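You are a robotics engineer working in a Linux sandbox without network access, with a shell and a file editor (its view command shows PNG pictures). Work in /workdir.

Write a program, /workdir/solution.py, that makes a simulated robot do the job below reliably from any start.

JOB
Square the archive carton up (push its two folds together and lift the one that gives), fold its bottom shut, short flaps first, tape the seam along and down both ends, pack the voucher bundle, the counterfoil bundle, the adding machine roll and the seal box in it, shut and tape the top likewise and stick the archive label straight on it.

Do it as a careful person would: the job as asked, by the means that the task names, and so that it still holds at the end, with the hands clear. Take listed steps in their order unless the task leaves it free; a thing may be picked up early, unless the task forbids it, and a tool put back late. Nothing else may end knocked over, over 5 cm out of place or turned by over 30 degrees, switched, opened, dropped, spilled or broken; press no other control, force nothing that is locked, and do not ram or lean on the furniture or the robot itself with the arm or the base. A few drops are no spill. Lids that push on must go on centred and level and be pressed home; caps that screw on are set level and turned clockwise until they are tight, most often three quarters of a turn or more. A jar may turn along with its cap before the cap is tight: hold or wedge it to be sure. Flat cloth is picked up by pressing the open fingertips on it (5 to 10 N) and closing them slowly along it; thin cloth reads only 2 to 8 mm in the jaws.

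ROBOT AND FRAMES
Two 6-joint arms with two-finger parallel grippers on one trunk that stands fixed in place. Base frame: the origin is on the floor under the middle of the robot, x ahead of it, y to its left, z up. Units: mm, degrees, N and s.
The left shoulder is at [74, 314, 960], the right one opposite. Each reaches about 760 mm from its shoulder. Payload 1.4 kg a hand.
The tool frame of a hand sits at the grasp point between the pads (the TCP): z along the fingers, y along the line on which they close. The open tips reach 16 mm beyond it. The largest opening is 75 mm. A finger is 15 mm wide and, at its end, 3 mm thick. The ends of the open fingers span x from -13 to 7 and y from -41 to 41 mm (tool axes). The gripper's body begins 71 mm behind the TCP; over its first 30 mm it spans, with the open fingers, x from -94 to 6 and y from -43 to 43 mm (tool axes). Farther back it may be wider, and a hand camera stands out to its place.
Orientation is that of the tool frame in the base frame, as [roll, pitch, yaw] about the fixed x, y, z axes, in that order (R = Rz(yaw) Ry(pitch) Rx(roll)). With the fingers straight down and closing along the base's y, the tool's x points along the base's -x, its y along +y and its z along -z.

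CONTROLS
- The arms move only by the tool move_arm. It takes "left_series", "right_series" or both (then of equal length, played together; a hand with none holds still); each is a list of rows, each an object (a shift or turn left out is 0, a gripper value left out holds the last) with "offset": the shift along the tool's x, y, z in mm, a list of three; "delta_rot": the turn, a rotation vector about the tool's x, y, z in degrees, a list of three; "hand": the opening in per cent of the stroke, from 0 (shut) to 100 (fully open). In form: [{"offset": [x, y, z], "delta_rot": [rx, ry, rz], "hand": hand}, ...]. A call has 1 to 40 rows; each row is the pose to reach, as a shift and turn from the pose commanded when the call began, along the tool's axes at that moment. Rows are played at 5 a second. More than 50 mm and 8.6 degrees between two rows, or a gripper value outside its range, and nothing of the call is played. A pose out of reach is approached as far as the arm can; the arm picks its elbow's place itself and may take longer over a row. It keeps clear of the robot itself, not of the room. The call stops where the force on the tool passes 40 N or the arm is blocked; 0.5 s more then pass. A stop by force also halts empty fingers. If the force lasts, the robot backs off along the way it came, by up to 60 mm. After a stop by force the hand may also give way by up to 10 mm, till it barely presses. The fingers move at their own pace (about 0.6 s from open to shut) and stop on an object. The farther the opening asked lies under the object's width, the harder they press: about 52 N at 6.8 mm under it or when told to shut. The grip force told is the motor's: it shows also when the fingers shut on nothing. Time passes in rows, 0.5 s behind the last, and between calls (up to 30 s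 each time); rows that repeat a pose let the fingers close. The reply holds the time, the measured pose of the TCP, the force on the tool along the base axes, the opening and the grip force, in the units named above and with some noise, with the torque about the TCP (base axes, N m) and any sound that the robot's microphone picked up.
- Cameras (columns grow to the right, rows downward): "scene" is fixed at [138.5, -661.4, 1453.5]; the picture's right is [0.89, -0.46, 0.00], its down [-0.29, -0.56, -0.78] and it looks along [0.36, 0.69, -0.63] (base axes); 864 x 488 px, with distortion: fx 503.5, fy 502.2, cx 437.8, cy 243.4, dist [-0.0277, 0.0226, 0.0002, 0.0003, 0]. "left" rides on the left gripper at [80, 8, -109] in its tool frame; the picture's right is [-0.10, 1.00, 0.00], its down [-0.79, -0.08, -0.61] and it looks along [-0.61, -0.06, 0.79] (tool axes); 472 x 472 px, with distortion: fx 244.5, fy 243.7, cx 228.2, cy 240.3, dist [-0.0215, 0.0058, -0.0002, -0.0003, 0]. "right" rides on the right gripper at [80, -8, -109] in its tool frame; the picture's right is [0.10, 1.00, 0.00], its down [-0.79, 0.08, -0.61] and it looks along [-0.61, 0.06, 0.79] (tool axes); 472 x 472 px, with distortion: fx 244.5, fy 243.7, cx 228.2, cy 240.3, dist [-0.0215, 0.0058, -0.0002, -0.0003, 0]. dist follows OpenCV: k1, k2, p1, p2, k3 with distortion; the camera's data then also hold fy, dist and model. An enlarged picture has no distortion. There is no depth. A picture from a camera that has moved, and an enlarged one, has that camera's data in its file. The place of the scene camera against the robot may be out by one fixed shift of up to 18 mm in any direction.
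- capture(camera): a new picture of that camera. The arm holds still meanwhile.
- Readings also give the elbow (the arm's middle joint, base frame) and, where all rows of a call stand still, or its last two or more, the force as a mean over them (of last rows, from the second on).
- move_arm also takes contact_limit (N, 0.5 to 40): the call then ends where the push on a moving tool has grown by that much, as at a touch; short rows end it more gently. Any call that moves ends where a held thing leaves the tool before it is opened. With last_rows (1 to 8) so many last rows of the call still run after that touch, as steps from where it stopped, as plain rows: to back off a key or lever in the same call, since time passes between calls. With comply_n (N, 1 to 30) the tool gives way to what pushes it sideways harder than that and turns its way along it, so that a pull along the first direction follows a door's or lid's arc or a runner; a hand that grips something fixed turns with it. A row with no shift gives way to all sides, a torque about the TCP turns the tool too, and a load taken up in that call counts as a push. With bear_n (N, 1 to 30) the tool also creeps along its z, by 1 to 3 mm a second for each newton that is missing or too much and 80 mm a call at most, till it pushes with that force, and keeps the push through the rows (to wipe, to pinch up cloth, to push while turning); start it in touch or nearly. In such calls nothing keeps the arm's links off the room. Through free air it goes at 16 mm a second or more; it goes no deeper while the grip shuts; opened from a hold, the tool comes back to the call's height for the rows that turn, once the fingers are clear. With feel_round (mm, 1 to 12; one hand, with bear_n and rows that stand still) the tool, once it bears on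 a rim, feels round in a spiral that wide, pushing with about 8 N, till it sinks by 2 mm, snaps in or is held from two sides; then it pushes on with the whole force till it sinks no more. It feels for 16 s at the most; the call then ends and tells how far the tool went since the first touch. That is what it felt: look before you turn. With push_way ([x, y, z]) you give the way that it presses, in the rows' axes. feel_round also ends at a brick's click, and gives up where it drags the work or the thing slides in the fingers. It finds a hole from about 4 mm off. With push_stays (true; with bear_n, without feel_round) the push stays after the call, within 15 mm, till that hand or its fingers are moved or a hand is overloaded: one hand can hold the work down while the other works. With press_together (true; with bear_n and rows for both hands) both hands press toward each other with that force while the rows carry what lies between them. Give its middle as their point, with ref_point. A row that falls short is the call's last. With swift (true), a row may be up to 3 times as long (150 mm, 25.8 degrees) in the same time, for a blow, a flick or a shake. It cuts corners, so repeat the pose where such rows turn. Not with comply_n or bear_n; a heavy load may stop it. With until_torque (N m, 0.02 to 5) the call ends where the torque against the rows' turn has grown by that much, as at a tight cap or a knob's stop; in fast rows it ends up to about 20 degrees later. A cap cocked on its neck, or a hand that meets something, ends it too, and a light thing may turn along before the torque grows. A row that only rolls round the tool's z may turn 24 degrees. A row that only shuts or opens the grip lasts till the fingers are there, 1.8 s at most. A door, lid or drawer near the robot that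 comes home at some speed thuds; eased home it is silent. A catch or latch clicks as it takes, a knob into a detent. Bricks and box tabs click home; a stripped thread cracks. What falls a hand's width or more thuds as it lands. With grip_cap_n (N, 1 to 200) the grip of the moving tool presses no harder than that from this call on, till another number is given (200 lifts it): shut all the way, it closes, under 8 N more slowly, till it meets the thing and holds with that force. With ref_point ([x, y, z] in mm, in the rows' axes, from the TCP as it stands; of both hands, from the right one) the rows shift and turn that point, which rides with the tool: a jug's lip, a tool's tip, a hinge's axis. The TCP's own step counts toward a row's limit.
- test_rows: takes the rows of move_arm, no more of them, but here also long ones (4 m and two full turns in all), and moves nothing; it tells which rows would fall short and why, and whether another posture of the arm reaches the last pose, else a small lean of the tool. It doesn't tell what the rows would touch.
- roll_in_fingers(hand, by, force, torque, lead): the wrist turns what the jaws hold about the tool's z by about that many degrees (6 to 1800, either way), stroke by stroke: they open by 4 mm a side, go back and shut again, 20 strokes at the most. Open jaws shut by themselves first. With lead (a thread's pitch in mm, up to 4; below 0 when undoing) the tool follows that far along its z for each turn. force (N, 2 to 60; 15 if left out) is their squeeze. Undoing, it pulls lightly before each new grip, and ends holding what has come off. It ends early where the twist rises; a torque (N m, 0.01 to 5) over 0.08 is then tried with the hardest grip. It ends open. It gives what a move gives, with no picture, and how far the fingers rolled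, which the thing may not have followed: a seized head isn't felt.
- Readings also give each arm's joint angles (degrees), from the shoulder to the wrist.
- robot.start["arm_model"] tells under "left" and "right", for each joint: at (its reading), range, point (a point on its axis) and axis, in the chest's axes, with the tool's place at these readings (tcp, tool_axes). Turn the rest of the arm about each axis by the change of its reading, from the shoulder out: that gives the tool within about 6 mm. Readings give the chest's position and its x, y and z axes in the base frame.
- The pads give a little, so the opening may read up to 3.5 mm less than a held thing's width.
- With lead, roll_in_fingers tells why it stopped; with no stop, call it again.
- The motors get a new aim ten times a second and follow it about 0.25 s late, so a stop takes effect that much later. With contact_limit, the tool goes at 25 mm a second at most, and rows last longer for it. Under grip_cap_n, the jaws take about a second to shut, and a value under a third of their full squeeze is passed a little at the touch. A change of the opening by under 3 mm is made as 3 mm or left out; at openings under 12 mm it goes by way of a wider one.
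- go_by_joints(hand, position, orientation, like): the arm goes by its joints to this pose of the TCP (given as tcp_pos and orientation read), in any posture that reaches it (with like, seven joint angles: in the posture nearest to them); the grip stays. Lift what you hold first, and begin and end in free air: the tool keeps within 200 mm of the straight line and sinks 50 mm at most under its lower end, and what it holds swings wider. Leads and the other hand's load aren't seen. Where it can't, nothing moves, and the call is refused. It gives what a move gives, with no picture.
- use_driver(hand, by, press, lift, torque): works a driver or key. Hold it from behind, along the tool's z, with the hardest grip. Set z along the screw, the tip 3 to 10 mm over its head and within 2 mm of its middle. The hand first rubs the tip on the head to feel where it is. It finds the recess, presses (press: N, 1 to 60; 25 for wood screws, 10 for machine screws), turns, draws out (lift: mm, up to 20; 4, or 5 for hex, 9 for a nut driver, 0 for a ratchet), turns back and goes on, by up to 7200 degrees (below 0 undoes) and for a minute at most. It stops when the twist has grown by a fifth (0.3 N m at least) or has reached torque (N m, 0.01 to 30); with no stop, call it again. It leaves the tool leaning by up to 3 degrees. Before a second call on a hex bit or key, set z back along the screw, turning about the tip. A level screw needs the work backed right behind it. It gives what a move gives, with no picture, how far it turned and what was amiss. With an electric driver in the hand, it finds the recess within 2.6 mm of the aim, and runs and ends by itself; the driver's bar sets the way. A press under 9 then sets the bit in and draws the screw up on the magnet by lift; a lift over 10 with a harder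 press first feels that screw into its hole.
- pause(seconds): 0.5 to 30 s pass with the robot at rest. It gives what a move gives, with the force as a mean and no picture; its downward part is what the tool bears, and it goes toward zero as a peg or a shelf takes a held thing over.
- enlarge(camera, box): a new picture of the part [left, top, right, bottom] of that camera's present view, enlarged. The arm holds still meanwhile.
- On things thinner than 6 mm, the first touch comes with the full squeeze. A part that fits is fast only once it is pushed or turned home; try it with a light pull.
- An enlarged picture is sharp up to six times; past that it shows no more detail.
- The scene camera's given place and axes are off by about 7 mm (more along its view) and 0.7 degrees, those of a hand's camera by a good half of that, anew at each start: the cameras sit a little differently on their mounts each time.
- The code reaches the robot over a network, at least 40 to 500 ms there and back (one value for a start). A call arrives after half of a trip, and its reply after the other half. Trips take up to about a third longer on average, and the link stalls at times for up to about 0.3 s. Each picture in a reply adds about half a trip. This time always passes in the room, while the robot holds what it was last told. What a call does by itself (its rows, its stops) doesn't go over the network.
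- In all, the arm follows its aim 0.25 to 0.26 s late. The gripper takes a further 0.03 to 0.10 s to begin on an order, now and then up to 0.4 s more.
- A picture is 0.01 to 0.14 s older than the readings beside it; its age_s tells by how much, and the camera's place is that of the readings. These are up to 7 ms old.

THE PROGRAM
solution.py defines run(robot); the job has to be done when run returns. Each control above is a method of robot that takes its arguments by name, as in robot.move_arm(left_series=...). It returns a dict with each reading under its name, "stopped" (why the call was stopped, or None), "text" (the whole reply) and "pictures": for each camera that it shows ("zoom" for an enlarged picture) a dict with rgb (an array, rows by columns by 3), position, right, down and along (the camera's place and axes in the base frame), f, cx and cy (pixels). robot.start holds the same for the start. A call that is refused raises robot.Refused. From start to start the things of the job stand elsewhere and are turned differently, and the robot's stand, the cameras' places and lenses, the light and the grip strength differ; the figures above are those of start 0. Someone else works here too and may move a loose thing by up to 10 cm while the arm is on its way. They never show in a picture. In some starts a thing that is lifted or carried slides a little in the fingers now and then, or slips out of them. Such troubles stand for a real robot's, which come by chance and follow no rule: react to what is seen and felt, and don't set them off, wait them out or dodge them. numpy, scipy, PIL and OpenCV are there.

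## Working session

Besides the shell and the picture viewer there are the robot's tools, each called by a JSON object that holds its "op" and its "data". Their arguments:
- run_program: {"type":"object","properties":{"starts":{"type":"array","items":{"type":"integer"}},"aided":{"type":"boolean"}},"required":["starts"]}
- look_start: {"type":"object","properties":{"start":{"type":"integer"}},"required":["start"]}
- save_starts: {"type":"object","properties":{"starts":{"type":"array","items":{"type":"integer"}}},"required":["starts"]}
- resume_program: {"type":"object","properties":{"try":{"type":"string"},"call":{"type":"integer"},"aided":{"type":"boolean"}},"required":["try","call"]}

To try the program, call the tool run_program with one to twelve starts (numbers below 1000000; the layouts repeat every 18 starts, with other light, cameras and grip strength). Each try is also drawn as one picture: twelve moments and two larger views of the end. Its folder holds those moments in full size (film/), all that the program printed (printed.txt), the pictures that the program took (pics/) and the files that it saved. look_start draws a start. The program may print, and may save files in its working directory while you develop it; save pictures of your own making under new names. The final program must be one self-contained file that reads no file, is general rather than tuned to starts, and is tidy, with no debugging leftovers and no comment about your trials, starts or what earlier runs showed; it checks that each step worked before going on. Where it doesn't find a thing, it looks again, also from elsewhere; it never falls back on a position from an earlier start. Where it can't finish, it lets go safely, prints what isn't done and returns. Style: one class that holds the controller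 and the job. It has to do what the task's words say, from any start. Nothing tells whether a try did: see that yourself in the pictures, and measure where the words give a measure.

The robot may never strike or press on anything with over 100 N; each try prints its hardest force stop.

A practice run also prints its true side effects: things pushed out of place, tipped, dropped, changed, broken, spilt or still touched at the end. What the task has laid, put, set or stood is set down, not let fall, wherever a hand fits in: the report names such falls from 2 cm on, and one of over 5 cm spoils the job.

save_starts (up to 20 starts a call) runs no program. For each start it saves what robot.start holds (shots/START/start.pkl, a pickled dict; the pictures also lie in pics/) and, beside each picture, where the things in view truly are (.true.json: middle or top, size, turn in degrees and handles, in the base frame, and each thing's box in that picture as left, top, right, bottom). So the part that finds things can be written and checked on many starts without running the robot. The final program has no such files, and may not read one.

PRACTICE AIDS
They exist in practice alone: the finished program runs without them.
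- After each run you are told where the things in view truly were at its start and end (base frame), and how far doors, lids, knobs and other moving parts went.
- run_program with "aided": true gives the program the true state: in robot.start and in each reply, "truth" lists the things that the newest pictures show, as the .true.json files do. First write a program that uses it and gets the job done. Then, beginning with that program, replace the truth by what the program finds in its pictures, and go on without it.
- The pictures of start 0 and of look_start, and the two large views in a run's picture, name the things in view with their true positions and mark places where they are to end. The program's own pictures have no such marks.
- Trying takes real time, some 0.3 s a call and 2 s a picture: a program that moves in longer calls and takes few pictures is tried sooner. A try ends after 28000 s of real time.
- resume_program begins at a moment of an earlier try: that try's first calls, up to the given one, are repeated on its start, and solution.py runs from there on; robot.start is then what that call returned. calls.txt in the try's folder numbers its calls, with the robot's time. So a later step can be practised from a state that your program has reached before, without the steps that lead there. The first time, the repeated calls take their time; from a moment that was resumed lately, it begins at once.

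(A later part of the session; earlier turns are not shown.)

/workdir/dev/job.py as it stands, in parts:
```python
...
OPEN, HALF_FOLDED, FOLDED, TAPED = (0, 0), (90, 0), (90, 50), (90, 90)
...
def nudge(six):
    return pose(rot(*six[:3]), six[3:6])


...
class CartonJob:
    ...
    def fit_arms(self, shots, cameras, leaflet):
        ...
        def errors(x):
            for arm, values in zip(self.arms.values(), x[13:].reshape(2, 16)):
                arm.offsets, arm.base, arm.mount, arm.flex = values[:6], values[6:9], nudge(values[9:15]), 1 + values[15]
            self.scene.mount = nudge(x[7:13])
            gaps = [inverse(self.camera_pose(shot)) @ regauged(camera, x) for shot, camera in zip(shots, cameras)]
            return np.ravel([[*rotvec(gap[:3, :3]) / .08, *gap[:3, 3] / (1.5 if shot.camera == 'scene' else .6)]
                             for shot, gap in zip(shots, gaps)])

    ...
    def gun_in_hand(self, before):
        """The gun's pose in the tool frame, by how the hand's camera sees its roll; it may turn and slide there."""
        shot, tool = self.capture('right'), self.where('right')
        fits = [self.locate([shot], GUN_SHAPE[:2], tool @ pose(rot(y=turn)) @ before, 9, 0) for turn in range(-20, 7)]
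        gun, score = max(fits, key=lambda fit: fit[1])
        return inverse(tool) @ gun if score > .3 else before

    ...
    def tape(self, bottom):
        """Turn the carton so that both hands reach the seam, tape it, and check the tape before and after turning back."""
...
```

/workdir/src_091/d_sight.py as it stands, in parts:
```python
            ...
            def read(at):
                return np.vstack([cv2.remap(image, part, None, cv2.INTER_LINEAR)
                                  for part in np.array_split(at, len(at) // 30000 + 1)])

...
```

```bash
cd /workdir; cat src/e_erect.py src/f_fold.py
```

```text
    # ------------------------------------------------------------------ squaring and turning the carton

    def find_carton(self, guess=None, shape=None):
        self.find('carton', [(shape or self.shapes['carton'], self.places['carton'] if guess is None else guess)])

    def attempt(self, action, *arguments):
        """Do an action, and tell whether it went through; if not, let go."""
        try:
            action(*arguments)
            return True
        except (RuntimeError, self.robot.Refused) as trouble:
            print(f'Trouble: {trouble}')
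            self.let_go()
            return False

    def persist(self, action, *arguments):
        """Try an action till it goes through, four times at most."""
        if not any(self.attempt(action, *arguments) for _ in range(3)):
            action(*arguments)

    def let_go(self):
        """Stop pushing, open the fingers unless they carry something, and draw back and up from what they touch."""
        busy = [hand for hand, arm in self.arms.items()
                if arm.push.any() or arm.load.name or self.clearance(self.balls(hand, arm.q)) < 15]
        for hand in busy:
            arm = self.arms[hand]
            with suppress(RuntimeError, self.robot.Refused):
                self.move(**{hand: self.where(hand)}, push=FREE, least=3)
                if arm.opening > 1 and not arm.load.name:
                    self.grip(hand, arm.opening + 12)
                away = backed(self.where(hand), 30)
                self.move(**{hand: [away, shifted(away, -10, 0, 60)]}, speed=80)

    def change(self, action, shape, height, place='carton'):
        """Repeat an action till the carton is seen to have this shape, with its middle at this height."""
        for _ in range(3):
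            self.attempt(action)
            p = shifted(self.places[place], z=height - self.places[place][2, 3])
            if self.find('carton', [(shape, p), (self.shapes['carton'], self.places['carton'])]) == 0:
                return
        raise RuntimeError('the carton does not take its shape')

    def approach(self, ways, opening=SHUT, speed=60):
        """Travel to the first pose of each hand's way to the carton, then follow the rest of it."""
        self.travel(opening=opening, **{hand: way[0] for hand, way in ways.items()})
        self.move(**{hand: way[1:] for hand, way in ways.items()}, speed=speed)

    def press(self, push, **options):
        """Stay, and let the hands' pushes grow or fade."""
        self.move(**{hand: self.goal(hand) for hand in push}, push=push, **{'least': 3, **options})

    def slide_flat(self):
        """Slide the flat carton under two fingertips to where both of its folds can be reached."""
        start, end = self.places['carton'], self.places['flat']
        fingers = {'left': pose(leaning(-30, 20), (0, 60, 11), TIP), 'right': pose(leaning(30, 20), (0, -200, 14), TIP)}
        self.approach(both(lambda hand: [shifted(start @ fingers[hand], z=up) for up in (45, 0)]))
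        self.press(both(lambda hand: (0, 0, -5)))
        shifts = both(lambda hand: ((end - start) @ fingers[hand])[:3, 3])
        self.move(**both(lambda hand: [blend(start, end, t) @ fingers[hand] for t in (.25, .5, .75, 1)]), speed=50,
                  push=both(lambda hand: 2 * shifts[hand] / (np.linalg.norm(shifts[hand]) + 5) + (0, 0, -5)))
        for _ in range(2):
            for hand in HANDS:
                self.firm(hand, vec(0, 0, 1))
            self.press(both(lambda hand: self.arms[hand].push))
        self.press(FREE)
        self.move(**both(lambda hand: shifted(end @ fingers[hand], z=50)), speed=100)
        self.find_carton(end)

    def push_folds(self):
        """Squeeze the two folds, lift the right one, and bend the walls past square so that they spring back to it."""
        for _ in range(3):
            if (abs(self.places['carton'] - self.places['flat'])[:2, [0, 3]] > ((1, 18), (.07, 7))).any():
                self.slide_flat()
        flat = self.places['carton']
        axes = flat[:3, :3]

        def left(y, z):
            return flat @ pose(rot(x=-29) @ facing((.1, 0, -1), (-1, 0, 0)), (0, y, z), (3, 3, 15))

        def right(y, z, roll=0., lean=2., outward=.15, height=12.):
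            return flat @ pose(rot(x=-lean) @ facing((outward, 0, -1), (-cos(roll), -sin(roll), 0)), (0, y, z),
                               (-(2 + height) * sin(roll), (3 + .29 * height) * cos(roll), 14 - height))

        def arc(angle):
            return right(-106 - 153 * cos(angle), 6 + 153 * sin(angle), np.interp(angle, (35, 70), (0, 85)),
                         np.interp(angle, (60, 85, 110, 150), (2, 14, 14, 0)), .15 + angle / 400,
                         np.interp(angle, (14, 45, 90), (11, 16, 20)))

        self.approach({'left': [left(126, z) for z in (70, 20, -2)], 'right': [right(-274, z) for z in (80, 30, 11)]})
        self.press({'left': (0, 0, -3), 'right': (0, 0, -1)})
        self.move(left(108, -2), right(-256, 11), speed=25, hold=2)
        self.move(left(111, -2), right(-259, 11), least=3, push={'left': axes @ (0, -5, -3), 'right': axes @ (0, 5, 0)})
        self.move(right=right(-256, 50), speed=25)
        for force in (14, 20, 26):
            self.press({'left': axes @ (0, -force, -5), 'right': axes @ (0, force, -2)}, least=4)
        for first, last, across, down in ((14, 25, 14, 4), (25, 40, 9, 4), (40, 70, 6, 8), (70, 88, 3.5, 14)):
            self.move(self.goal('left'), [arc(angle) for angle in np.linspace(first, last, 4)[1:]], speed=70,
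                      push={'left': axes @ (0, -.6 * across, -1), 'right': axes @ (0, across, -down)})
        self.move([left(130, 12), left(150, 70), left(290, 200)], push=FREE)
        for first, last, across, down in ((88, 100, 1, 13), (100, 115, 0, 7), (115, 132, 0, 6)):
            self.move(right=[arc(angle) for angle in np.linspace(first, last, 4)[1:]], speed=70,
                      push={'right': axes @ (0, across, -down)})
        self.call('pause', seconds=6)
        self.move(right=[arc(115), arc(100), shifted(arc(90), 0, -30, 30)], speed=80, push=FREE)

    def square_up(self):
        self.find_carton()
        self.change(self.push_folds, lying(tube_shape()), LYING)

    def upend(self, height):
        """Lift the lying carton by its upper flap and stand it on its far end, at the place of work."""
        carton, work, length = self.places['carton'], self.places['work'], height - DESK + 105

        def way(hand, side, slant):
            def pinch(place, tilt, yaw=0.):
                along, aside = vec(cos(tilt), 0, -sin(tilt)), vec(0, SIDE[hand], 0)
                return pose(rot(z=yaw) @ facing(cos(slant) * along - sin(slant) * aside, aside), place)

            def arc(tilt, up):
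                return apply(work, (151 * sin(tilt) - length * cos(tilt) - 76, side,
                                    DESK + length * sin(tilt) + 151 * cos(tilt) + up))

            start, yaw = apply(carton, (-105, side, 80)), yaw_of(carton)
            lifted = [pinch([*(start + (arc(70, 0) - start) * part)[:2], arc(tilt, 22)[2]], tilt, yaw * (1 - part))
                      for tilt, part in ((12, 0), (30, .25), (50, .6), (70, 1))]
            lowered = [pinch(arc(tilt, up), min(tilt, 85)) for tilt, up in ((78, 0), (84, -2), (90, -2))]
            return [backed(pinch(start, 12, yaw), 45), pinch(start, 12, yaw)] + lifted + lowered

        del self.obstacles['carton']
        options = [(hand, SIDE[hand] * side, slant) for side in (40, 70, 0) for hand in HANDS for slant in (30, 15, 45)]
        hand, side, slant = self.best(options, lambda option: self.strain(option[0], way(*option), 10, 34))
        poses = way(hand, side, slant)
        self.add_obstacle('carton', carton, ((-121, -115, -77), (height - DESK, 115, 79)))
        self.approach({hand: poses[:2]}, {hand: 34}, 80)
        if self.grip(hand, 0) < .8:
            raise RuntimeError('the fingers missed the flap')
        self.move(**{hand: poses[2:6]}, speed=80, spin=30)
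        self.move(**{hand: poses[6:]}, speed=35, spin=20)
        self.grip(hand, 22)
        self.move(**{hand: [backed(poses[-1], 40), shifted(backed(poses[-1], 50), z=45)]}, speed=80)

    def stand_tube(self):
        self.change(lambda: self.upend(ON_FLAPS), tube_shape(), ON_FLAPS, 'work')

    def tumble(self):
        """Clamp the carton by its end walls and lay it down with its open end toward the robot."""
        carton = self.places['carton']

        def clamp(hand, x, z, turn, out=0.):
            pitch = 55 - turn * (hand == 'left')
            slant = min(24, np.degrees(np.arcsin(.22 / cos(pitch)))) if hand == 'left' else 23
            inward, along = vec(0, -SIDE[hand], 0), vec(sin(pitch), 0, -cos(pitch))
            return carton @ pose(facing(cos(slant) * inward + sin(slant) * along, along),
                                 (x, SIDE[hand] * (112 + out), z + DESK - ON_FLAPS), (-2, 0, 14))

        self.approach(both(lambda hand: [clamp(hand, -58, 130, 0, out) for out in (25, 1)]), {'left': 46, 'right': 0})
        self.press(both(lambda hand: carton[:3, :3] @ (0, -10 * SIDE[hand], .5)), least=4)
        way = ((0, -58, 18), (20, -48, 18), (45, -11, 18), (70, 14, 18), (84, 14, 12), (84, 14, 0), (86, 14, -3))
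        self.move(**both(lambda hand: [clamp(hand, x, 130 * cos(turn) + 134 * sin(turn) + up, turn)
                                       for turn, x, up in way]), speed=70, spin=25, least=2)
        self.move(**both(lambda hand: clamp(hand, 14, 134, 86)), push=FREE, least=3)
        self.move(**both(lambda hand: clamp(hand, 14, 142, 80, 20)))

    def turn_over(self):
        self.change(self.tumble, lying(tube_shape(bottom=TAPED)), LYING)
        self.change(lambda: self.upend(UPRIGHT), tube_shape(bottom=TAPED), UPRIGHT, 'work')

    def twist(self, turn):
        """Turn the standing carton about its middle between two fingers: left by its sides, right by its ends."""
        carton = self.places['carton']
        fingers = ({'left': (leaning(-75, 36, -15), (77, 80), (1, 0, 0)),
                    'right': (leaning(15, 30), (-77, -85), (-1, 0, 0))} if turn > 0 else
                   {'left': (leaning(-60, 28, -25), (12, 113), (0, 1, 0)),
                    'right': (leaning(15, 28, 15), (-12, -113), (0, -1, 0))})
        drift = np.clip((self.places['work'] - carton)[:2, 3], -15, 15)

        def swung(part):
            return shifted(carton, *part * drift) @ frame(yaw=part * (turn + 2 * np.sign(turn)))

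        def finger(hand, part, out, up=0):
            rotation, place, normal = fingers[hand]
            tool = pose(rotation, (*place, LID - 28), TIP)
            edges = apply(tool, FINGER_EDGES)
            inside = ((edges - (*place, 0)) @ normal)[edges[:, 2] < LID].min()
            return swung(part) @ shifted(tool, *vec(*normal) * (out - inside) + (0, 0, up))

        def squeeze(part):
            return both(lambda hand: swung(part)[:3, :3] @ fingers[hand][2] * (-4 if turn < 0 else 0))

        self.approach(both(lambda hand: [finger(hand, 0, *at) for at in ((22, 60), (18, 0), (1, 0))]), speed=100)
        self.press(squeeze(0))
        self.move(**both(lambda hand: [finger(hand, part / 6, 0) for part in range(7)]), speed=60, push=squeeze(1))
        self.places['carton'] = shifted(carton, *drift) @ frame(yaw=turn)
        self.press(FREE)
        self.move(**both(lambda hand: [finger(hand, 1, 20), finger(hand, 1, 30, 70)]))

    def swivel(self, yaw, within=6):
        for _ in range(4):
            turn = yaw - yaw_of(self.places['carton'])
            if abs(turn) < within:
                return
            self.attempt(self.twist, turn)
            self.find('carton', [(self.shapes['carton'], self.places['carton'])], turn=max(25, abs(turn)))
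        raise RuntimeError('the carton does not turn')

    # ------------------------------------------------------------------ folding and packing

    def on_short_flap(self, hand, angle, tilt):
        """The pose of a fingertip on a short flap that is folded so far, and the push that holds it there."""
        carton, side = self.places['carton'], SIDE[hand]
        outward = vec(0, side * cos(angle), sin(angle))
        place = vec(-2, side * (111.5 - 58 * sin(angle)), 41.7 + 58 * cos(angle)) + 2.5 * outward
        lean = np.interp(angle, (100, 150), (38, 14))
        tool = pose(facing((tilt, -side * sin(lean), -cos(lean)), (0, side, 0)), place,
                    (np.interp(angle, (60, 100), (0, 5)), 0, 14))
        return carton @ tool, carton[:3, :3] @ outward * -np.interp(angle, (0, 40, 100, 120), (1.5, 6.4, 6.4, 3.5))

    def fold_short_flaps(self, over):
        """Fold both short flaps; the hands named bend theirs far over, so that it stays down, and let go."""
        def on(hand, angle):
            return self.on_short_flap(hand, angle, .03) if hand in over else self.on_short_flap(hand, .97 * angle, .12)

        def fold(hands, angles, **options):
            for first, last in zip(angles, angles[1:]):
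                self.move(**{hand: [on(hand, angle)[0] for angle in np.linspace(first, last, 4)[1:]] for hand in hands},
                          speed=50, push={hand: on(hand, last)[1] for hand in hands}, **options)

        def away(hand, angle, y, z):
            return shifted(on(hand, angle)[0], *self.places['carton'][:3, :3] @ (0, SIDE[hand] * y, z))

        self.approach(both(lambda hand: [away(hand, 0, y, 0) for y in (30, 0)]))
        fold(HANDS, (0, 20, 45, 70, 92))
        fold(over, (92, 122, 142))
        fold(over, (142, 160), hold=10)
        self.move(**{hand: [away(hand, angle, 0, 0) for angle in (140, 120, 100, 80, 55)] + [away(hand, 55, 50, 55)]
                     for hand in over}, speed=100, push=FREE)

    def on_long_flap(self, hand, angle):
        """The pose of a finger whose slanting back rides on a long flap's edge, and its push: left on the near one."""
        side, late = SIDE[hand], max(0, angle - 50) / 40
        tip = 76 * vec(sin(min(angle, 50)), cos(min(angle, 50))) - ((26, 15) if hand == 'left' else (22, 18))
        tip += (vec(55, 2) - tip) * late
        rotation = (facing((0, -sin(50), -cos(50)), (-1, 0, 0)) if hand == 'left' else
                    rot(y=-35) @ facing((0, sin(50), -cos(50)), (0, -1, 0)))
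        push = (side * np.interp(angle, (0, 20, 50, 90), (2, 3, 3, 0)), 0,
                -np.interp(angle, (0, 20, 50, 70, 90), (2, 5.5, 4.5, 5.5, 8.5)))
        place = (side * (tip[0] - 76), side * (15 * late - 9) - 5, 45.7 + tip[1])
        return self.places['carton'] @ pose(rotation, place, TIP), self.places['carton'][:3, :3] @ push

    def plough(self, hands, angles):
        """Fold these hands' long flaps through the angles."""
        if angles[0] == 0:
            self.approach({hand: [shifted(self.on_long_flap(hand, 0)[0], -10 * SIDE[hand], 0, 22),
                                  self.on_long_flap(hand, 0)[0]] for hand in hands})
        for first, last in zip(angles, angles[1:]):
            self.move(**{hand: [self.on_long_flap(hand, a)[0] for a in ((first + last) / 2, last)] for hand in hands},
                      speed=50, push={hand: self.on_long_flap(hand, last)[1] for hand in hands})
            if any(self.held_up(hand) > 21 for hand in hands):
                raise RuntimeError('a long flap does not give')

    def fold_long_flaps(self):
        self.plough([hand for hand in HANDS if not self.arms[hand].push.any()], (0, 15, 32, 50))
        self.plough(HANDS, (50, 68, 80, 90))
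        self.call('pause', seconds=3)
        self.move(**both(lambda hand: [self.on_long_flap(hand, angle)[0] for angle in (70, 50, 35)]
                         + [shifted(self.on_long_flap(hand, 35)[0], 0, 60 * SIDE[hand], 40)]), speed=100, push=FREE)

    def fold_end(self, fold_short, bottom):
        """Fold the upper end, short flaps first, and go on from what is seen till all four are down."""
        shapes, shape = [tube_shape(top, bottom) for top in (FOLDED, HALF_FOLDED, OPEN)], 2
        for _ in range(4):
            pressed = (shape < 2 or self.attempt(fold_short)) and self.attempt(self.fold_long_flaps)
            shape = self.find('carton', [(each, self.places['carton']) for each in shapes])
            if pressed and shape == 0:
                return
        raise RuntimeError('the flaps do not stay down')

    def fold_bottom(self):
        def fold_short():
            self.fold_short_flaps(HANDS)
            self.find_carton(shape=tube_shape(HALF_FOLDED))

        self.fold_end(fold_short, OPEN)

    def fold_top(self):
        """The goods leave room to bend only the right short flap over, so the far long flap traps the left one."""
        def fold_short():
            self.fold_short_flaps(['right'])
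            self.press({'left': self.arms['left'].push + (2.5, 0, 0)})
            self.plough(['right'], (0, 15, 32, 50))
            self.move([shifted(self.goal('left'), 0, y, z) for y, z in ((5, 15), (30, 70))], push=FREE)

        self.fold_end(fold_short, TAPED)

    def hover(self, name, hand, turn, grasp, opening, height=65):
        """Go above a thing and look again till it is seen to lie there; returns the pose that takes it."""
        before = None
        for _ in range(5):
            place = self.places[name]
            tool = grasp(place)
            self.travel(opening={hand: opening}, **{hand: backed(tool, height)})
            if before is not None and (apart(before, tool) < (12, 15)).all():
                return tool
            before = tool
            self.find(name, [(self.shapes[name], place)], [hand], turn,
                      [self.capture(hand)] + self.enlarge(place[:3, 3], 300))
        raise RuntimeError(f'the {name} does not stay in its place')

    def grasp(self, name, hand, tool, width, cap=200):
        """Go down to a thing of this width and grip it."""
        self.move(**{hand: backed(tool, 45)}, speed=80)
        for back in (32, 0, 0):
            self.firm(hand)
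            self.move(**{hand: backed(tool, back)}, speed=60, least=2)
            if self.held_up(hand) > 14:
                raise RuntimeError(f'the fingers landed on the {name}')
        if abs(self.grip(hand, 0, cap) - width + .5) > 5:
            raise RuntimeError(f'the fingers missed the {name}')
        del self.obstacles[name]

    def put_back(self, hand):
        """Set what the hand holds down where it was taken."""
        arm, load = self.arms[hand], self.arms[hand].load
        if not load.name:
            return
        self.travel(**{hand: turned(shifted(load.rest, -10, 0, 130), (0, -25, 0))})
        self.move(**{hand: [shifted(load.rest, z=up) for up in (40, 20)]}, speed=100)
        for up in (12, -1):
            self.firm(hand)
            self.move(**{hand: shifted(load.rest, z=up)}, speed=30)
        arm.load = load._replace(weight=0)
        self.move(**{hand: load.rest}, least=3)
        self.grip(hand, arm.opening + 20)
        arm.load = NO_LOAD
        self.add_obstacle(load.name, self.places[load.name], corners(self.shapes[load.name]))
        self.move(**{hand: backed(load.rest, 75)})

    def draw_nearer(self, name):
        """Slide a good that lies at the end of the left hand's reach toward the robot."""
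        finger = pose(leaning(0, 35), apply(self.places[name], (0, 0, GOODS[name][0][2])), TIP)
        self.approach({'left': [shifted(finger, z=up) for up in (40, 0)]})
        self.press({'left': (0, 0, -4)})
        self.move(shifted(finger, -26), speed=30, push={'left': (-2, 0, -4)}, hold=2)
        self.press(FREE)
        self.move(shifted(finger, -26, 0, 40), speed=80)
        self.places[name] = shifted(self.places[name], -18)

    def take_good(self, name):
        """Lift a good by its sides, with the left hand as upright as it can be; a long one is gripped off its middle."""
        length, width, height = GOODS[name][0]
        off, opening, turn = 10 * (length > 90), min(75, width + 20), 90 * (length != width)

        def grasp(p):
            p = p if turn else frame(*p[:3, 3], 90)
            wrists = [self.posture('left', p @ frame(yaw=yaw) @ pose(np.diag([1., -1, -1]), (-off, 0, height - 3)))
                      for yaw in (0, 180)]
            tool = self.true_pose('left', min(wrists, key=lambda item: item[1].sum() + abs(item[0][5]) / 20)[0])
            lowest = apply(tool, [(0, side * opening / 2, 16) for side in (-1, 1)])[:, 2].min()
            return shifted(tool, z=max(0, p[2, 3] + 1 - lowest))

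        tool = self.hover(name, 'left', turn, grasp, opening)
        if abs(tool[2, 1]) > sin(9):
            self.draw_nearer(name)
            tool = self.hover(name, 'left', turn, grasp, opening)
        self.grasp(name, 'left', tool, width, 18)
        balls = vec(*[(off + end * (length - width) / 2, 0, height / 2, width * .6) for end in (-1, 1)])
        self.arms['left'].load = NO_LOAD._replace(name=name, balls=balls, weight=1, rest=tool)
        self.move(backed(tool, 65), speed=100)

    def stow(self, name):
        """Set the good that the left hand holds down in the carton."""
        (_, width, height), (x, y, floor, lean), carton = GOODS[name][0], BERTHS[name], self.places['carton']
        low = floor + height + 4 + width / 2 * sin(abs(lean)) + DESK - UPRIGHT

        def inside(up):
            return carton @ pose(rot(y=-lean) @ rot(z=90) @ np.diag([1., -1, -1]),
                                 (x - min(up, 80) * sin(lean) / cos(lean), y, low + up))

        self.find('carton', [(self.shapes['carton'], carton)], ['right'])
        if (apart(carton, self.places['carton']) > (10, 5)).any():
            carton = self.places['carton']
        self.places['carton'] = carton
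        self.travel(inside(190 - floor))
        for way in ((160 - floor,), (110, 70, 40, 14), (0,)):
            self.firm('left')
            self.move([inside(up) for up in way], speed=100 if way[-1] else 35)
            if self.held_up('left') > 15:
                raise RuntimeError(f'the {name} does not go down')
        self.grip('left', self.arms['left'].opening + 9)
        self.release('left')
        self.move([inside(up) for up in (25, 70, 110, 160 - floor)], speed=150)

    def pack_good(self, name):
        if not (abs(apply(inverse(self.places['carton']), self.places[name][:3, 3]))[:2] < (70, 105)).all():
            if not self.arms['left'].load.name:
                self.take_good(name)
            self.stow(name)

    def pack(self):
        for name in GOODS:
            self.persist(self.pack_good, name)
        self.find_carton()
```

```bash
cd /workdir; cat src/g_tape.py src/z_tail.py; cat dev/wrap.py dev/full.sh dev/build.sh dev/res.sh dev/lg.sh
```

```text
    # ------------------------------------------------------------------ taping and labelling

    def gun_in_hand(self, before):
        """The gun's pose in the tool frame, by how the hand's camera sees its roll; it may turn and slide there."""
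        shot, tool = self.capture('right'), self.where('right')
        fits = [self.locate([shot], GUN_SHAPE[:2], tool @ pose(rot(y=turn)) @ before, 9, 0) for turn in range(-20, 7)]
        gun, score = max(fits, key=lambda fit: fit[1])
        return inverse(tool) @ gun if score > .3 else before

    def take_gun(self):
        arm, to_tool = self.arms['right'], inverse(GUN_GRASP)
        tool = self.hover('gun', 'right', 25, lambda p: p @ GUN_GRASP, 42, 75)
        self.grasp('gun', 'right', tool, 22)
        self.places['gun in hand'] = self.gun_in_hand(to_tool)
        arm.load = Load('gun', np.c_[apply(to_tool, GUN_BALLS[:, :3]), GUN_BALLS[:, 3]], 3.9,
                        apply(to_tool, (-125, 45, 0)), to_tool[:3, 3], tool)
        self.move(right=[shifted(tool, z=40), turned(shifted(tool, -10, 0, 130), (0, -25, 0))], speed=100)

    def lay_tape(self):
        """Roll the tape up the right end, along the seam and down the left end, while the left hand holds the flaps."""
        lid = self.places['carton'] @ frame(z=LID)
        axes, wall, top, end, grasp = lid[:3, :3], 1, 2, 122, GUN_GRASP

        def gun(y, z, lean):
            return lid @ pose(rot(x=-lean) @ facing((-1, 0, 0), (0, 0, -1)), (0, y, z)) @ grasp

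        def roll(y, z, lean, push=(0, 0), on=None, firm=True):
            if firm:
                self.firm('right', None if on is None else axes[:, on])
            self.move(right=gun(y, z, lean), speed=40, spin=20, least=3, push={'right': axes @ (0, *push)})
            return (inverse(lid) @ self.where('right') @ inverse(grasp))[1:3, 3]

        def straddle(z):
            return lid @ pose(leaning(-90, 32), (0, 65, z), (2, 0, 14))

        def aside(z):
            return lid @ pose(leaning(-152, 48, -75), (58, 40, z), TIP)

        self.travel(right=gun(-165, -18, -8))
        self.travel(straddle(75), opening={'left': 60})
        self.move(straddle(32), speed=60, push={'left': (0, 0, -3)})
        self.move(straddle(2), speed=40, push={'left': (0, 0, -15)})

        grasp = grasp @ self.places['gun in hand'] @ inverse(self.gun_in_hand(self.places['gun in hand']))
        self.arms['right'].load = self.arms['right'].load._replace(rest=self.places['gun'] @ grasp)
        roll(-end - 18, -46, -8)
        roll(-end - 10, -46, -8)
        roll(-end, -46, -8, (1.5, 0))
        lid = lid @ frame(y=np.clip(roll(-end, -45, -8, (5.5, 0), wall)[0] + end, -10, 10))
        for z in (-32, -19, -6):
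            roll(-end, z, -8, (5.5, 0), wall)
        roll(-end, -4, -8, (.5, 0), firm=False)
        roll(-end - 2, 18, -4, firm=False)
        roll(-105.5, 19, 0)
        roll(-104.5, 12.5, 0, (0, -1.5))
        roll(-103.5, 12.5, 0, (0, -7), top)
        for y in (-72, -42, -12):
            roll(y, 12.5, 0, (1, -7), top)

        self.move([shifted(self.goal('left'), *axes @ (20, 20, 30)), aside(25)], push=FREE, opening=SHUT)
        self.move(aside(1), speed=50, push={'left': (0, 0, -2)})
        self.press({'left': (0, 0, -15)})
        for y, lean in ((18, 3), (48, 8), (76, 18), (88, 32), (95, 47), (101, 47), (105.5, 47)):
            roll(y, 12.5, lean, (0, -7), top)
        roll(107.5, 12.5, 47, (0, -1), firm=False)
        for out in (0, 6, 12, 18):
            if roll(end + out, -8, 47, (0, -.5), firm=False)[1] < -4.5:
                break
        roll(end + 2, -10, 47, (-2, 0), firm=False)
        for z, lean in ((-11, 47), (-23, 49), (-35, 52), (-46, 52)):
            roll(end + 2, z, lean, (-6, 0), wall)
        roll(end + 2, -46, 38, (-3, 0), wall)
        roll(end + 4, -46, 30, (-1, 0), wall)
        roll(end + 30, -30, 30, firm=False)
        roll(end + 40, 70, 25)
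        self.move([aside(16), shifted(aside(70), y=40)], push=FREE)

    def tape_marks(self):
        """For each of the latest views, how much spots of the seam differ from the card beside them; nan if unseen."""
        carton, across = self.places['carton'], np.linspace(-12, 12, 5)

        def mark(shot, spot, normal):
            rows = [apply(carton, spot + np.outer(across + x, (1, 0, 0))) for x in (0, -50, 50)]
            pixels = project(shot, rows).astype(np.float32)
            rgb, free = (cv2.remap(image, pixels, None, cv2.INTER_LINEAR) for image in (shot.rgb, shot.free))
            if not free.all() or unit(shot.pose[:3, 3] - rows[0][2]) @ carton[:3, :3] @ normal < .2:
                return np.nan
            seam, *sides = np.log(np.median(rgb + 1., axis=1))
            return abs(seam - np.mean(sides, axis=0)).max()

        return [[mark(shot, (0, y + shift, LID), (0, 0, 1)) for y in np.linspace(-97, 97, 6)]
                + [mark(shot, (0, side * 113, LID - 29 + shift), (0, side, 0)) for side in (-1, 1)]
                for shot in self.latest for shift in (-5, 5)]

    def tape(self, bottom):
        """Turn the carton so that both hands reach the seam, tape it, and check the tape before and after turning back."""
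        def covered(marks):
            return not (np.fmax.reduce(marks) < .15).any()

        shapes = tube_shape(TAPED, bottom), tube_shape(FOLDED, bottom)
        for _ in range(4):
            self.swivel(59)
            self.persist(self.take_gun)
            self.attempt(self.lay_tape)
            self.persist(self.put_back, 'right')
            self.find('carton', [(shape, self.places['carton']) for shape in shapes])
            marks = self.tape_marks()
            if covered(marks):
                self.shapes['carton'] = shapes[0]
                self.swivel(0)
                if covered(marks + self.tape_marks()):
                    return
        raise RuntimeError('the tape does not cover the seam')

    def tape_bottom(self):
        self.tape(OPEN)

    def tape_top(self):
        self.tape(TAPED)

    def laying(self, y, z):
        """The pose that holds the label's near end at (y, z) from its seat, with the label hanging toward the left."""
        label = pose(rot(z=90) @ rot(y=40), (0, y, z), (-57, 0, 0))
        return self.places['carton'] @ LABEL_SEAT @ label @ inverse(self.places['label in hand'])

    def take_label(self):
        """Lift the label's free end, pinch it, bring it over the carton and see how it hangs in the fingers."""
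        def pinch(p, swing):
            return p @ pose(leaning(0, 45, 90) @ rot(y=swing), (-55, 0, -2), (0, 0, 4))

        swing = self.best((0, 8, -8, 16, -16, 24, -24), lambda swing: self.strain(
            'right', [backed(pinch(self.places['label'], swing), back) for back in (35, 0)], -99))
        tool = self.hover('label', 'right', 10, lambda p: pinch(p, swing), 22, 50)
        self.move(right=[backed(tool, 35), tool], speed=50)
        self.firm('right')
        self.move(right=[tool, shifted(tool, 4, 0, 15), shifted(tool, 10, 0, 29)], speed=30, least=2)
        self.grip('right', 0)
        del self.obstacles['label']
        self.move(right=[shifted(tool, 14, 0, 70), shifted(tool, 14, 0, 130)], speed=50)
        held = inverse(pinch(frame(), swing)) @ pose(rot(y=55), (-55, 0, -2), (-58, 0, 0))
        self.places['label in hand'] = held
        for attempt in range(3):
            view = self.viewpoints(['left'], apply(self.places['carton'] @ LABEL_SEAT, (0, 0, 40)), 260, attempt)
            self.travel(view['left'], self.laying(-30, 110), {'left': 0})
            label, score = self.locate([self.capture('left')], LABEL_SHAPE, self.where('right') @ held, 20, 25)
            if score > .55:
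                self.places['label in hand'] = inverse(self.where('right')) @ label
                return
        raise RuntimeError('the label is not in the fingers')

    def stick_label(self):
        """Lay the label beside the seam from its free end on, and press it down."""
        seat = self.places['carton'] @ LABEL_SEAT

        def dab(*places):
            for y in places:
                above, on = (seat @ pose(leaning(-80, 28), (0, y, z), TIP) for z in (14, 0))
                self.move([shifted(self.goal('left'), z=14), above, on], speed=60, push=FREE)
                self.press({'left': (0, 0, -7)})

        self.persist(self.take_label)
        for way in (((-31, 100),), ((-31, 88),), ((-31, 74), (-39, 58), (-48, 38), (-54, 22), (-56, 15))):
            self.firm('right')
            self.move(right=[self.laying(*at) for at in way], speed=30)
        self.move(right=self.laying(-56, 17), push={'right': (0, 0, -.1)})
        self.travel(seat @ pose(leaning(-80, 28), (0, 46, 30), TIP))
        dab(46, 24, 2)
        self.grip('right', 11)
        self.move(right=self.laying(-86, 24), speed=20, push=FREE)
        self.move(right=self.laying(-125, 75), speed=80)
        dab(-22, -44)
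        self.move(shifted(self.goal('left'), z=40), speed=60, push=FREE)
        aim = seat @ frame(z=2, yaw=90)
        self.find('label', [(LABEL_SHAPE, aim)], HANDS, 20)
        if (apart(aim, self.places['label']) > (25, 7)).any():
            raise RuntimeError('the label does not sit straight')

    # ------------------------------------------------------------------ the job

    def steps(self):
        return (('look round', self.look_round), ('square the carton up', self.square_up),
                ('stand it on its top', self.stand_tube), ('fold its bottom shut', self.fold_bottom),
                ('tape its bottom', self.tape_bottom), ('turn it over', self.turn_over), ('pack the goods', self.pack),
                ('fold its top shut', self.fold_top), ('tape its top', self.tape_top),
                ('stick the label on', self.stick_label))

    def run(self):
        steps = self.steps()
        for i, (name, step) in enumerate(steps):
            try:
                step()
            except (RuntimeError, self.robot.Refused) as trouble:
                print(f'Could not {name}: {trouble}. Not done:', ', '.join(name for name, _ in steps[i:]))
                self.let_go()
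                break
        for hand in HANDS:
            self.attempt(self.put_back, hand)
        any(self.attempt(self.travel, PARKED, PARKED) for _ in range(2))


def run(robot):
    CartonJob(robot).run()
"""dev wrapper: logging, truth, saved pictures, resume"""
import sys,os,pickle,copy,time,traceback
sys.path.insert(0,'/workdir/dev')
from job import *
from PIL import Image
np.set_printoptions(suppress=True,linewidth=170,precision=1)
class Dev(CartonJob):
    def __init__(s,robot,resume=None):
        s.n=0; s.t=0; s.truth={}; s.logf=open('log.txt','w'); s.shots=[]; s.finds=[]; s.hist={}; s.t0=time.time()
        if resume:
            d=pickle.load(open(f'/workdir/runs/{resume[0]}/state.pkl','rb'))
            s.__dict__.update(d[resume[1]]); s.hist={k:v for k,v in d.items() if k<=resume[1]}; s.robot=robot; s.note(robot.start)
        else: super().__init__(robot)
    def log(s,*a): print(f'[{s.n} t={s.t:.0f} w={time.time()-s.t0:.0f}]',*a,file=s.logf,flush=True)
    def mark(s,tag=''):
        s.hist[s.n]=copy.deepcopy({k:v for k,v in s.__dict__.items() if k not in('robot','logf','hist','shots','t0','finds','latest')}); s.log('MARK',tag)
        pickle.dump(s.hist,open('state.pkl','wb'))
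    def close(s):
        s.mark('END'); pickle.dump(s.shots,open('shots.pkl','wb')); pickle.dump(s.finds,open('finds.pkl','wb'))
    def note(s,r):
        super().note(r); s.t=r.get('time',s.t)
        for t in r.get('truth') or []: s.truth[t['name'].replace('archive carton ','')]=dict(t,n=s.n)
    def call(s,name,**kw):
        s.n+=1
        try: r=super().call(name,**kw)
        except RuntimeError as e: s.log('STOP',name,str(e)[:200]); s.status(); raise
        except Exception as e: s.n-=1; s.log('REFUSED',name,e); raise
        extra=[l for l in r['text'].split('\n') if not l.startswith(('left_','right_','time','chest','left joints','right joints','taken')) and 'times; it has' not in l and not l.startswith('stops so far')]
        if r['stopped'] or extra: s.log(name,'STOP' if r['stopped'] else '',extra or r['stopped'])
        return r
    def read_picture(s,camera,picture):
        p=super().read_picture(camera,picture); p.n=s.n; p.truth=copy.deepcopy(s.truth); s.shots.append(p); return p
    def status(s,tag='',hs=HANDS):
        for h in ([hs] if isinstance(hs,str) else hs):
            a=s.arms[h]; s.log(tag,h[0],'p',s.where(h)[:3,3],'lag',s.goal(h)[:3,3]-s.where(h)[:3,3],round(apart(s.goal(h),s.where(h))[1],1),'F',a.force,'op',a.opening)
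    def angles(s,tag=''):
        t=s.truth.get('archive carton',{})
        s.log(tag,'carton',t.get('centre'),t.get('yaw'),t.get('tilt'),t.get('n'),' '.join(k.replace(' flap','').replace(' bottom','B').replace(' top','T').replace(' wall','W')+'=%d'%v['now']+('' if v['n']==s.n else '?') for k,v in sorted(s.truth.items()) if 'now' in v and 'drawer' not in k))
    def find(s,name,options,*a,**k):
        i=super().find(name,options,*a,**k); p=s.places[name]
        t=s.truth.get({'carton':'archive carton','label':'archive label','gun':'red tape gun'}.get(name,name))
        if t:
            c=vec(*t['centre']); y=t['yaw']
            if name=='carton' and p[2,3]<760 and 'back wall' in s.truth:
                b=s.truth['back wall']; t=dict(t,n=b['n']); c=vec(*b['centre'])+p[:3,1]*150
            if name=='carton' and 790<c[2]<890: c=min((c+rot(z=y+k*90)@vec(76,0,0) for k in (1,3)),key=lambda v:np.linalg.norm((v-p[:3,3])[:2]))
            if name=='gun': p=p@frame(-141,51)
            s.log('FOUND',name,i,p[:3,3],round(yaw_of(p),1),'err',(p[:3,3]-c)[:2],round((yaw_of(p)-y+45)%90-45,1),'age',s.n-t['n'])
        if name=='carton': s.angles()
        return i
    def search(s,shots,options,turn):
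        r=super().search(shots,options,turn); s.log('score %.2f'%r[0],r[1],'from guess',apart(r[2],options[r[1]][1]))
        s.finds.append((s.n,[h.n for h in shots],options,turn,r)); return r
    def let_go(s):
        s.log('TROUBLE',traceback.format_exc().strip().split('\n')[-1][:200],[(x.name,x.lineno) for x in traceback.extract_tb(sys.exc_info()[2])[1:4]]); super().let_go()
    def take_label(s):
        super().take_label(); h=s.places['label in hand']; s.log('HELD',h[:3,3],h[:3,0]*100)
    def tape_marks(s):
        r=super().tape_marks(); s.log('TAPE',np.fmax.reduce(r)*100); return r
    def locate(s,*a,**k):
        r=super().locate(*a,**k); s.top=max(getattr(s,'top',0),r[1]); return r
    def gun_in_hand(s,before):
        s.top=0; g=super().gun_in_hand(before); d=GUN_GRASP@g@inverse(before)@inverse(GUN_GRASP); s.grasp_now=GUN_GRASP@before@inverse(g)
        s.log('SLIDE roller',d[:3,3],'turn',rotvec(d[:3,:3])[1].round(),'score %.2f'%s.top); return g
    def move(s,*a,**k):
        f=sys._getframe(1)
        while f.f_code.co_name in('press','approach','roll','dab','lift'): f=f.f_back
        try: super().move(*a,**k)
        finally:
            hs=[h for i,h in enumerate(HANDS) if k.get(h) is not None or len(a)>i and a[i] is not None]
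            s.log(f'{f.f_code.co_name}:{f.f_lineno}',*[f"{h[0]} p{s.where(h)[:3,3].round()} lag{(s.goal(h)[:3,3]-s.where(h)[:3,3]).round()} F{s.arms[h].force.round()} o{s.arms[h].opening:.0f}" for h in hs],
                  *(['R',(inverse(s.places['carton']@frame(z=LID))@s.where('right')@inverse(getattr(s,'grasp_now',GUN_GRASP)))[:3,3].round()] if f.f_code.co_name=='lay_tape' and hs==['right'] else []))
            if f.f_code.co_name not in('lay_tape','grasp','stow','take_gun','put_back','stick_label','take_label'): s.angles('   ')
    def go(s,first=None,last=None):
        steps=s.steps(); names=[f.__name__ for _,f in steps]; done=[]
        try:
            for n,f in steps[names.index(first) if first else 0:names.index(last)+1 if last else None]:
                s.mark(f.__name__); f(); done.append(f.__name__)
            s.travel(PARKED,PARKED)
        except Exception as e:
            s.log('FAIL',traceback.format_exc()); print('FAIL in',f.__name__,repr(e)[:150])
        finally: s.close()
class Fake:
    """dry run: perfect arms, blank pictures"""
    class Refused(Exception): pass
    def __init__(s,start=16):
        s.start=pickle.load(open(f'/workdir/shots/{start}/start.pkl','rb')); s.pics=s.start['pictures']; s.k=CartonJob(s); s.t=0
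        s.q=both(lambda h:s.k.arms[h].q); s.op=both(lambda h:75.); s.cmd=both(lambda h:s.k.arms[h].command)
        s.told=both(lambda h:s.k.read_picture(h,s.pics[h]).told)
        for a in s.k.arms.values(): a.flex=0
    def rep(s):
        r={'stopped':None,'text':'time','time':s.t,'pictures':{}}
        for h in HANDS: r.update({h+'_tcp_pos':0,h+'_joint angles':np.insert(s.q[h],2,0),h+'_wrist_force':[0,0,0],h+'_opening':s.op[h]})
        return r
    def move_arm(s,**kw):
        for h in HANDS:
            if h+'_series' in kw:
                prev=M0=s.cmd[h]; n=len(kw[h+'_series']); assert n<=40
                for row in kw[h+'_series']:
                    cur=M0@pose(rot(*row['delta_rot']),row['offset']); g=apart(prev,cur); prev=cur; assert g[0]<=50 and g[1]<=8.6,g
                    s.q[h]=s.k.inverse_kinematics(h,cur,s.q[h])[0]; s.op[h]=row.get('hand',s.op[h]/.75)*.75
                s.cmd[h]=cur
        s.t+=n/5+.8
        return s.rep()
    def go_by_joints(s,hand,position,orientation,like):
        s.cmd[hand]=pose(Rotation.from_euler('xyz',orientation,degrees=True).as_matrix(),position); return s.rep()
    def pause(s,seconds): s.t+=seconds; return s.rep()
    def capture(s,camera):
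        C=s.k.read_pose(camera,s.q[camera])@s.told[camera]; s.t+=.5
        return {'stopped':None,'text':'taken','pictures':{camera:dict(s.pics[camera],position=C[:3,3],right=C[:3,0],down=C[:3,1],along=C[:3,2])}}
    def enlarge(s,camera,box): s.t+=.5; return {'stopped':None,'text':'taken','pictures':{'zoom':s.pics[camera]}}
#!/bin/bash
cat > /workdir/solution.py <<G
import sys
sys.path.insert(0,'/workdir/dev')
from wrap import *
def run(robot):
    Dev(robot).go($1)
G
bash /workdir/dev/build.sh
#!/bin/bash
cat /workdir/src/[a-z]_*.py > /workdir/dev/job.py
#!/bin/bash
# res.sh run call first last
cat > /workdir/solution.py <<F
import sys
sys.path.insert(0,'/workdir/dev')
from wrap import *
def run(robot):
    Dev(robot,('$1',$2)).go('$3',${4:+'$4'})
F
bash /workdir/dev/build.sh
#!/bin/bash
# compact log: lg.sh run [pattern-from]
sed -E 's/ w=[0-9]+\]/]/; s/\.([] ])/\1/g; s/  +/ /g; s/\[ /[/g; s/ (front|back|left|right)[BT]=-?0\??//g' /workdir/runs/$1/log.txt | awk -v p="$2" 'p==""||$0~p{f=1} f' | cut -c1-${W:-170}
```

```bash
cd /workdir
bash dev/build.sh; awk 'length>120{print FILENAME": "FNR": "length}' src/*.py; python -m pyflakes dev/job.py 2>&1 | head
```

```text
src/c_calibration.py: 75: 121
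src/f_fold.py: 145: 121
src/g_tape.py: 97: 123
python3.13: No module named pyflakes
```

```bash
cd /workdir; python - <<'E'
import re
def sub(f,a,b):
    s=open(f).read(); assert a in s,(f,a); open(f,'w').write(s.replace(a,b))
sub('src/c_calibration.py',"""                arm.offsets, arm.base, arm.mount, arm.flex = values[:6], values[6:9], nudge(values[9:15]), 1 + values[15]
""","""                arm.offsets, arm.base, arm.flex = values[:6], values[6:9], 1 + values[15]
                arm.mount = nudge(values[9:15])
""")
sub('src/f_fold.py','''"""Lift a good by its sides, with the left hand as upright as it can be; a long one is gripped off its middle."""''','''"""Lift a good by its sides, with the left hand as upright as it can be; a long one is held off its middle."""''')
sub('src/g_tape.py','''"""Turn the carton so that both hands reach the seam, tape it, and check the tape before and after turning back."""''','''"""Turn the carton so that both hands reach the seam, tape it, and check the tape from two sides."""''')
E
bash dev/build.sh; awk 'length>120{print FILENAME": "FNR": "length}' src/*.py; cp dev/job.py solution.py; python -c "import solution"; cp -r src src_094
```

```text
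(no output)
```

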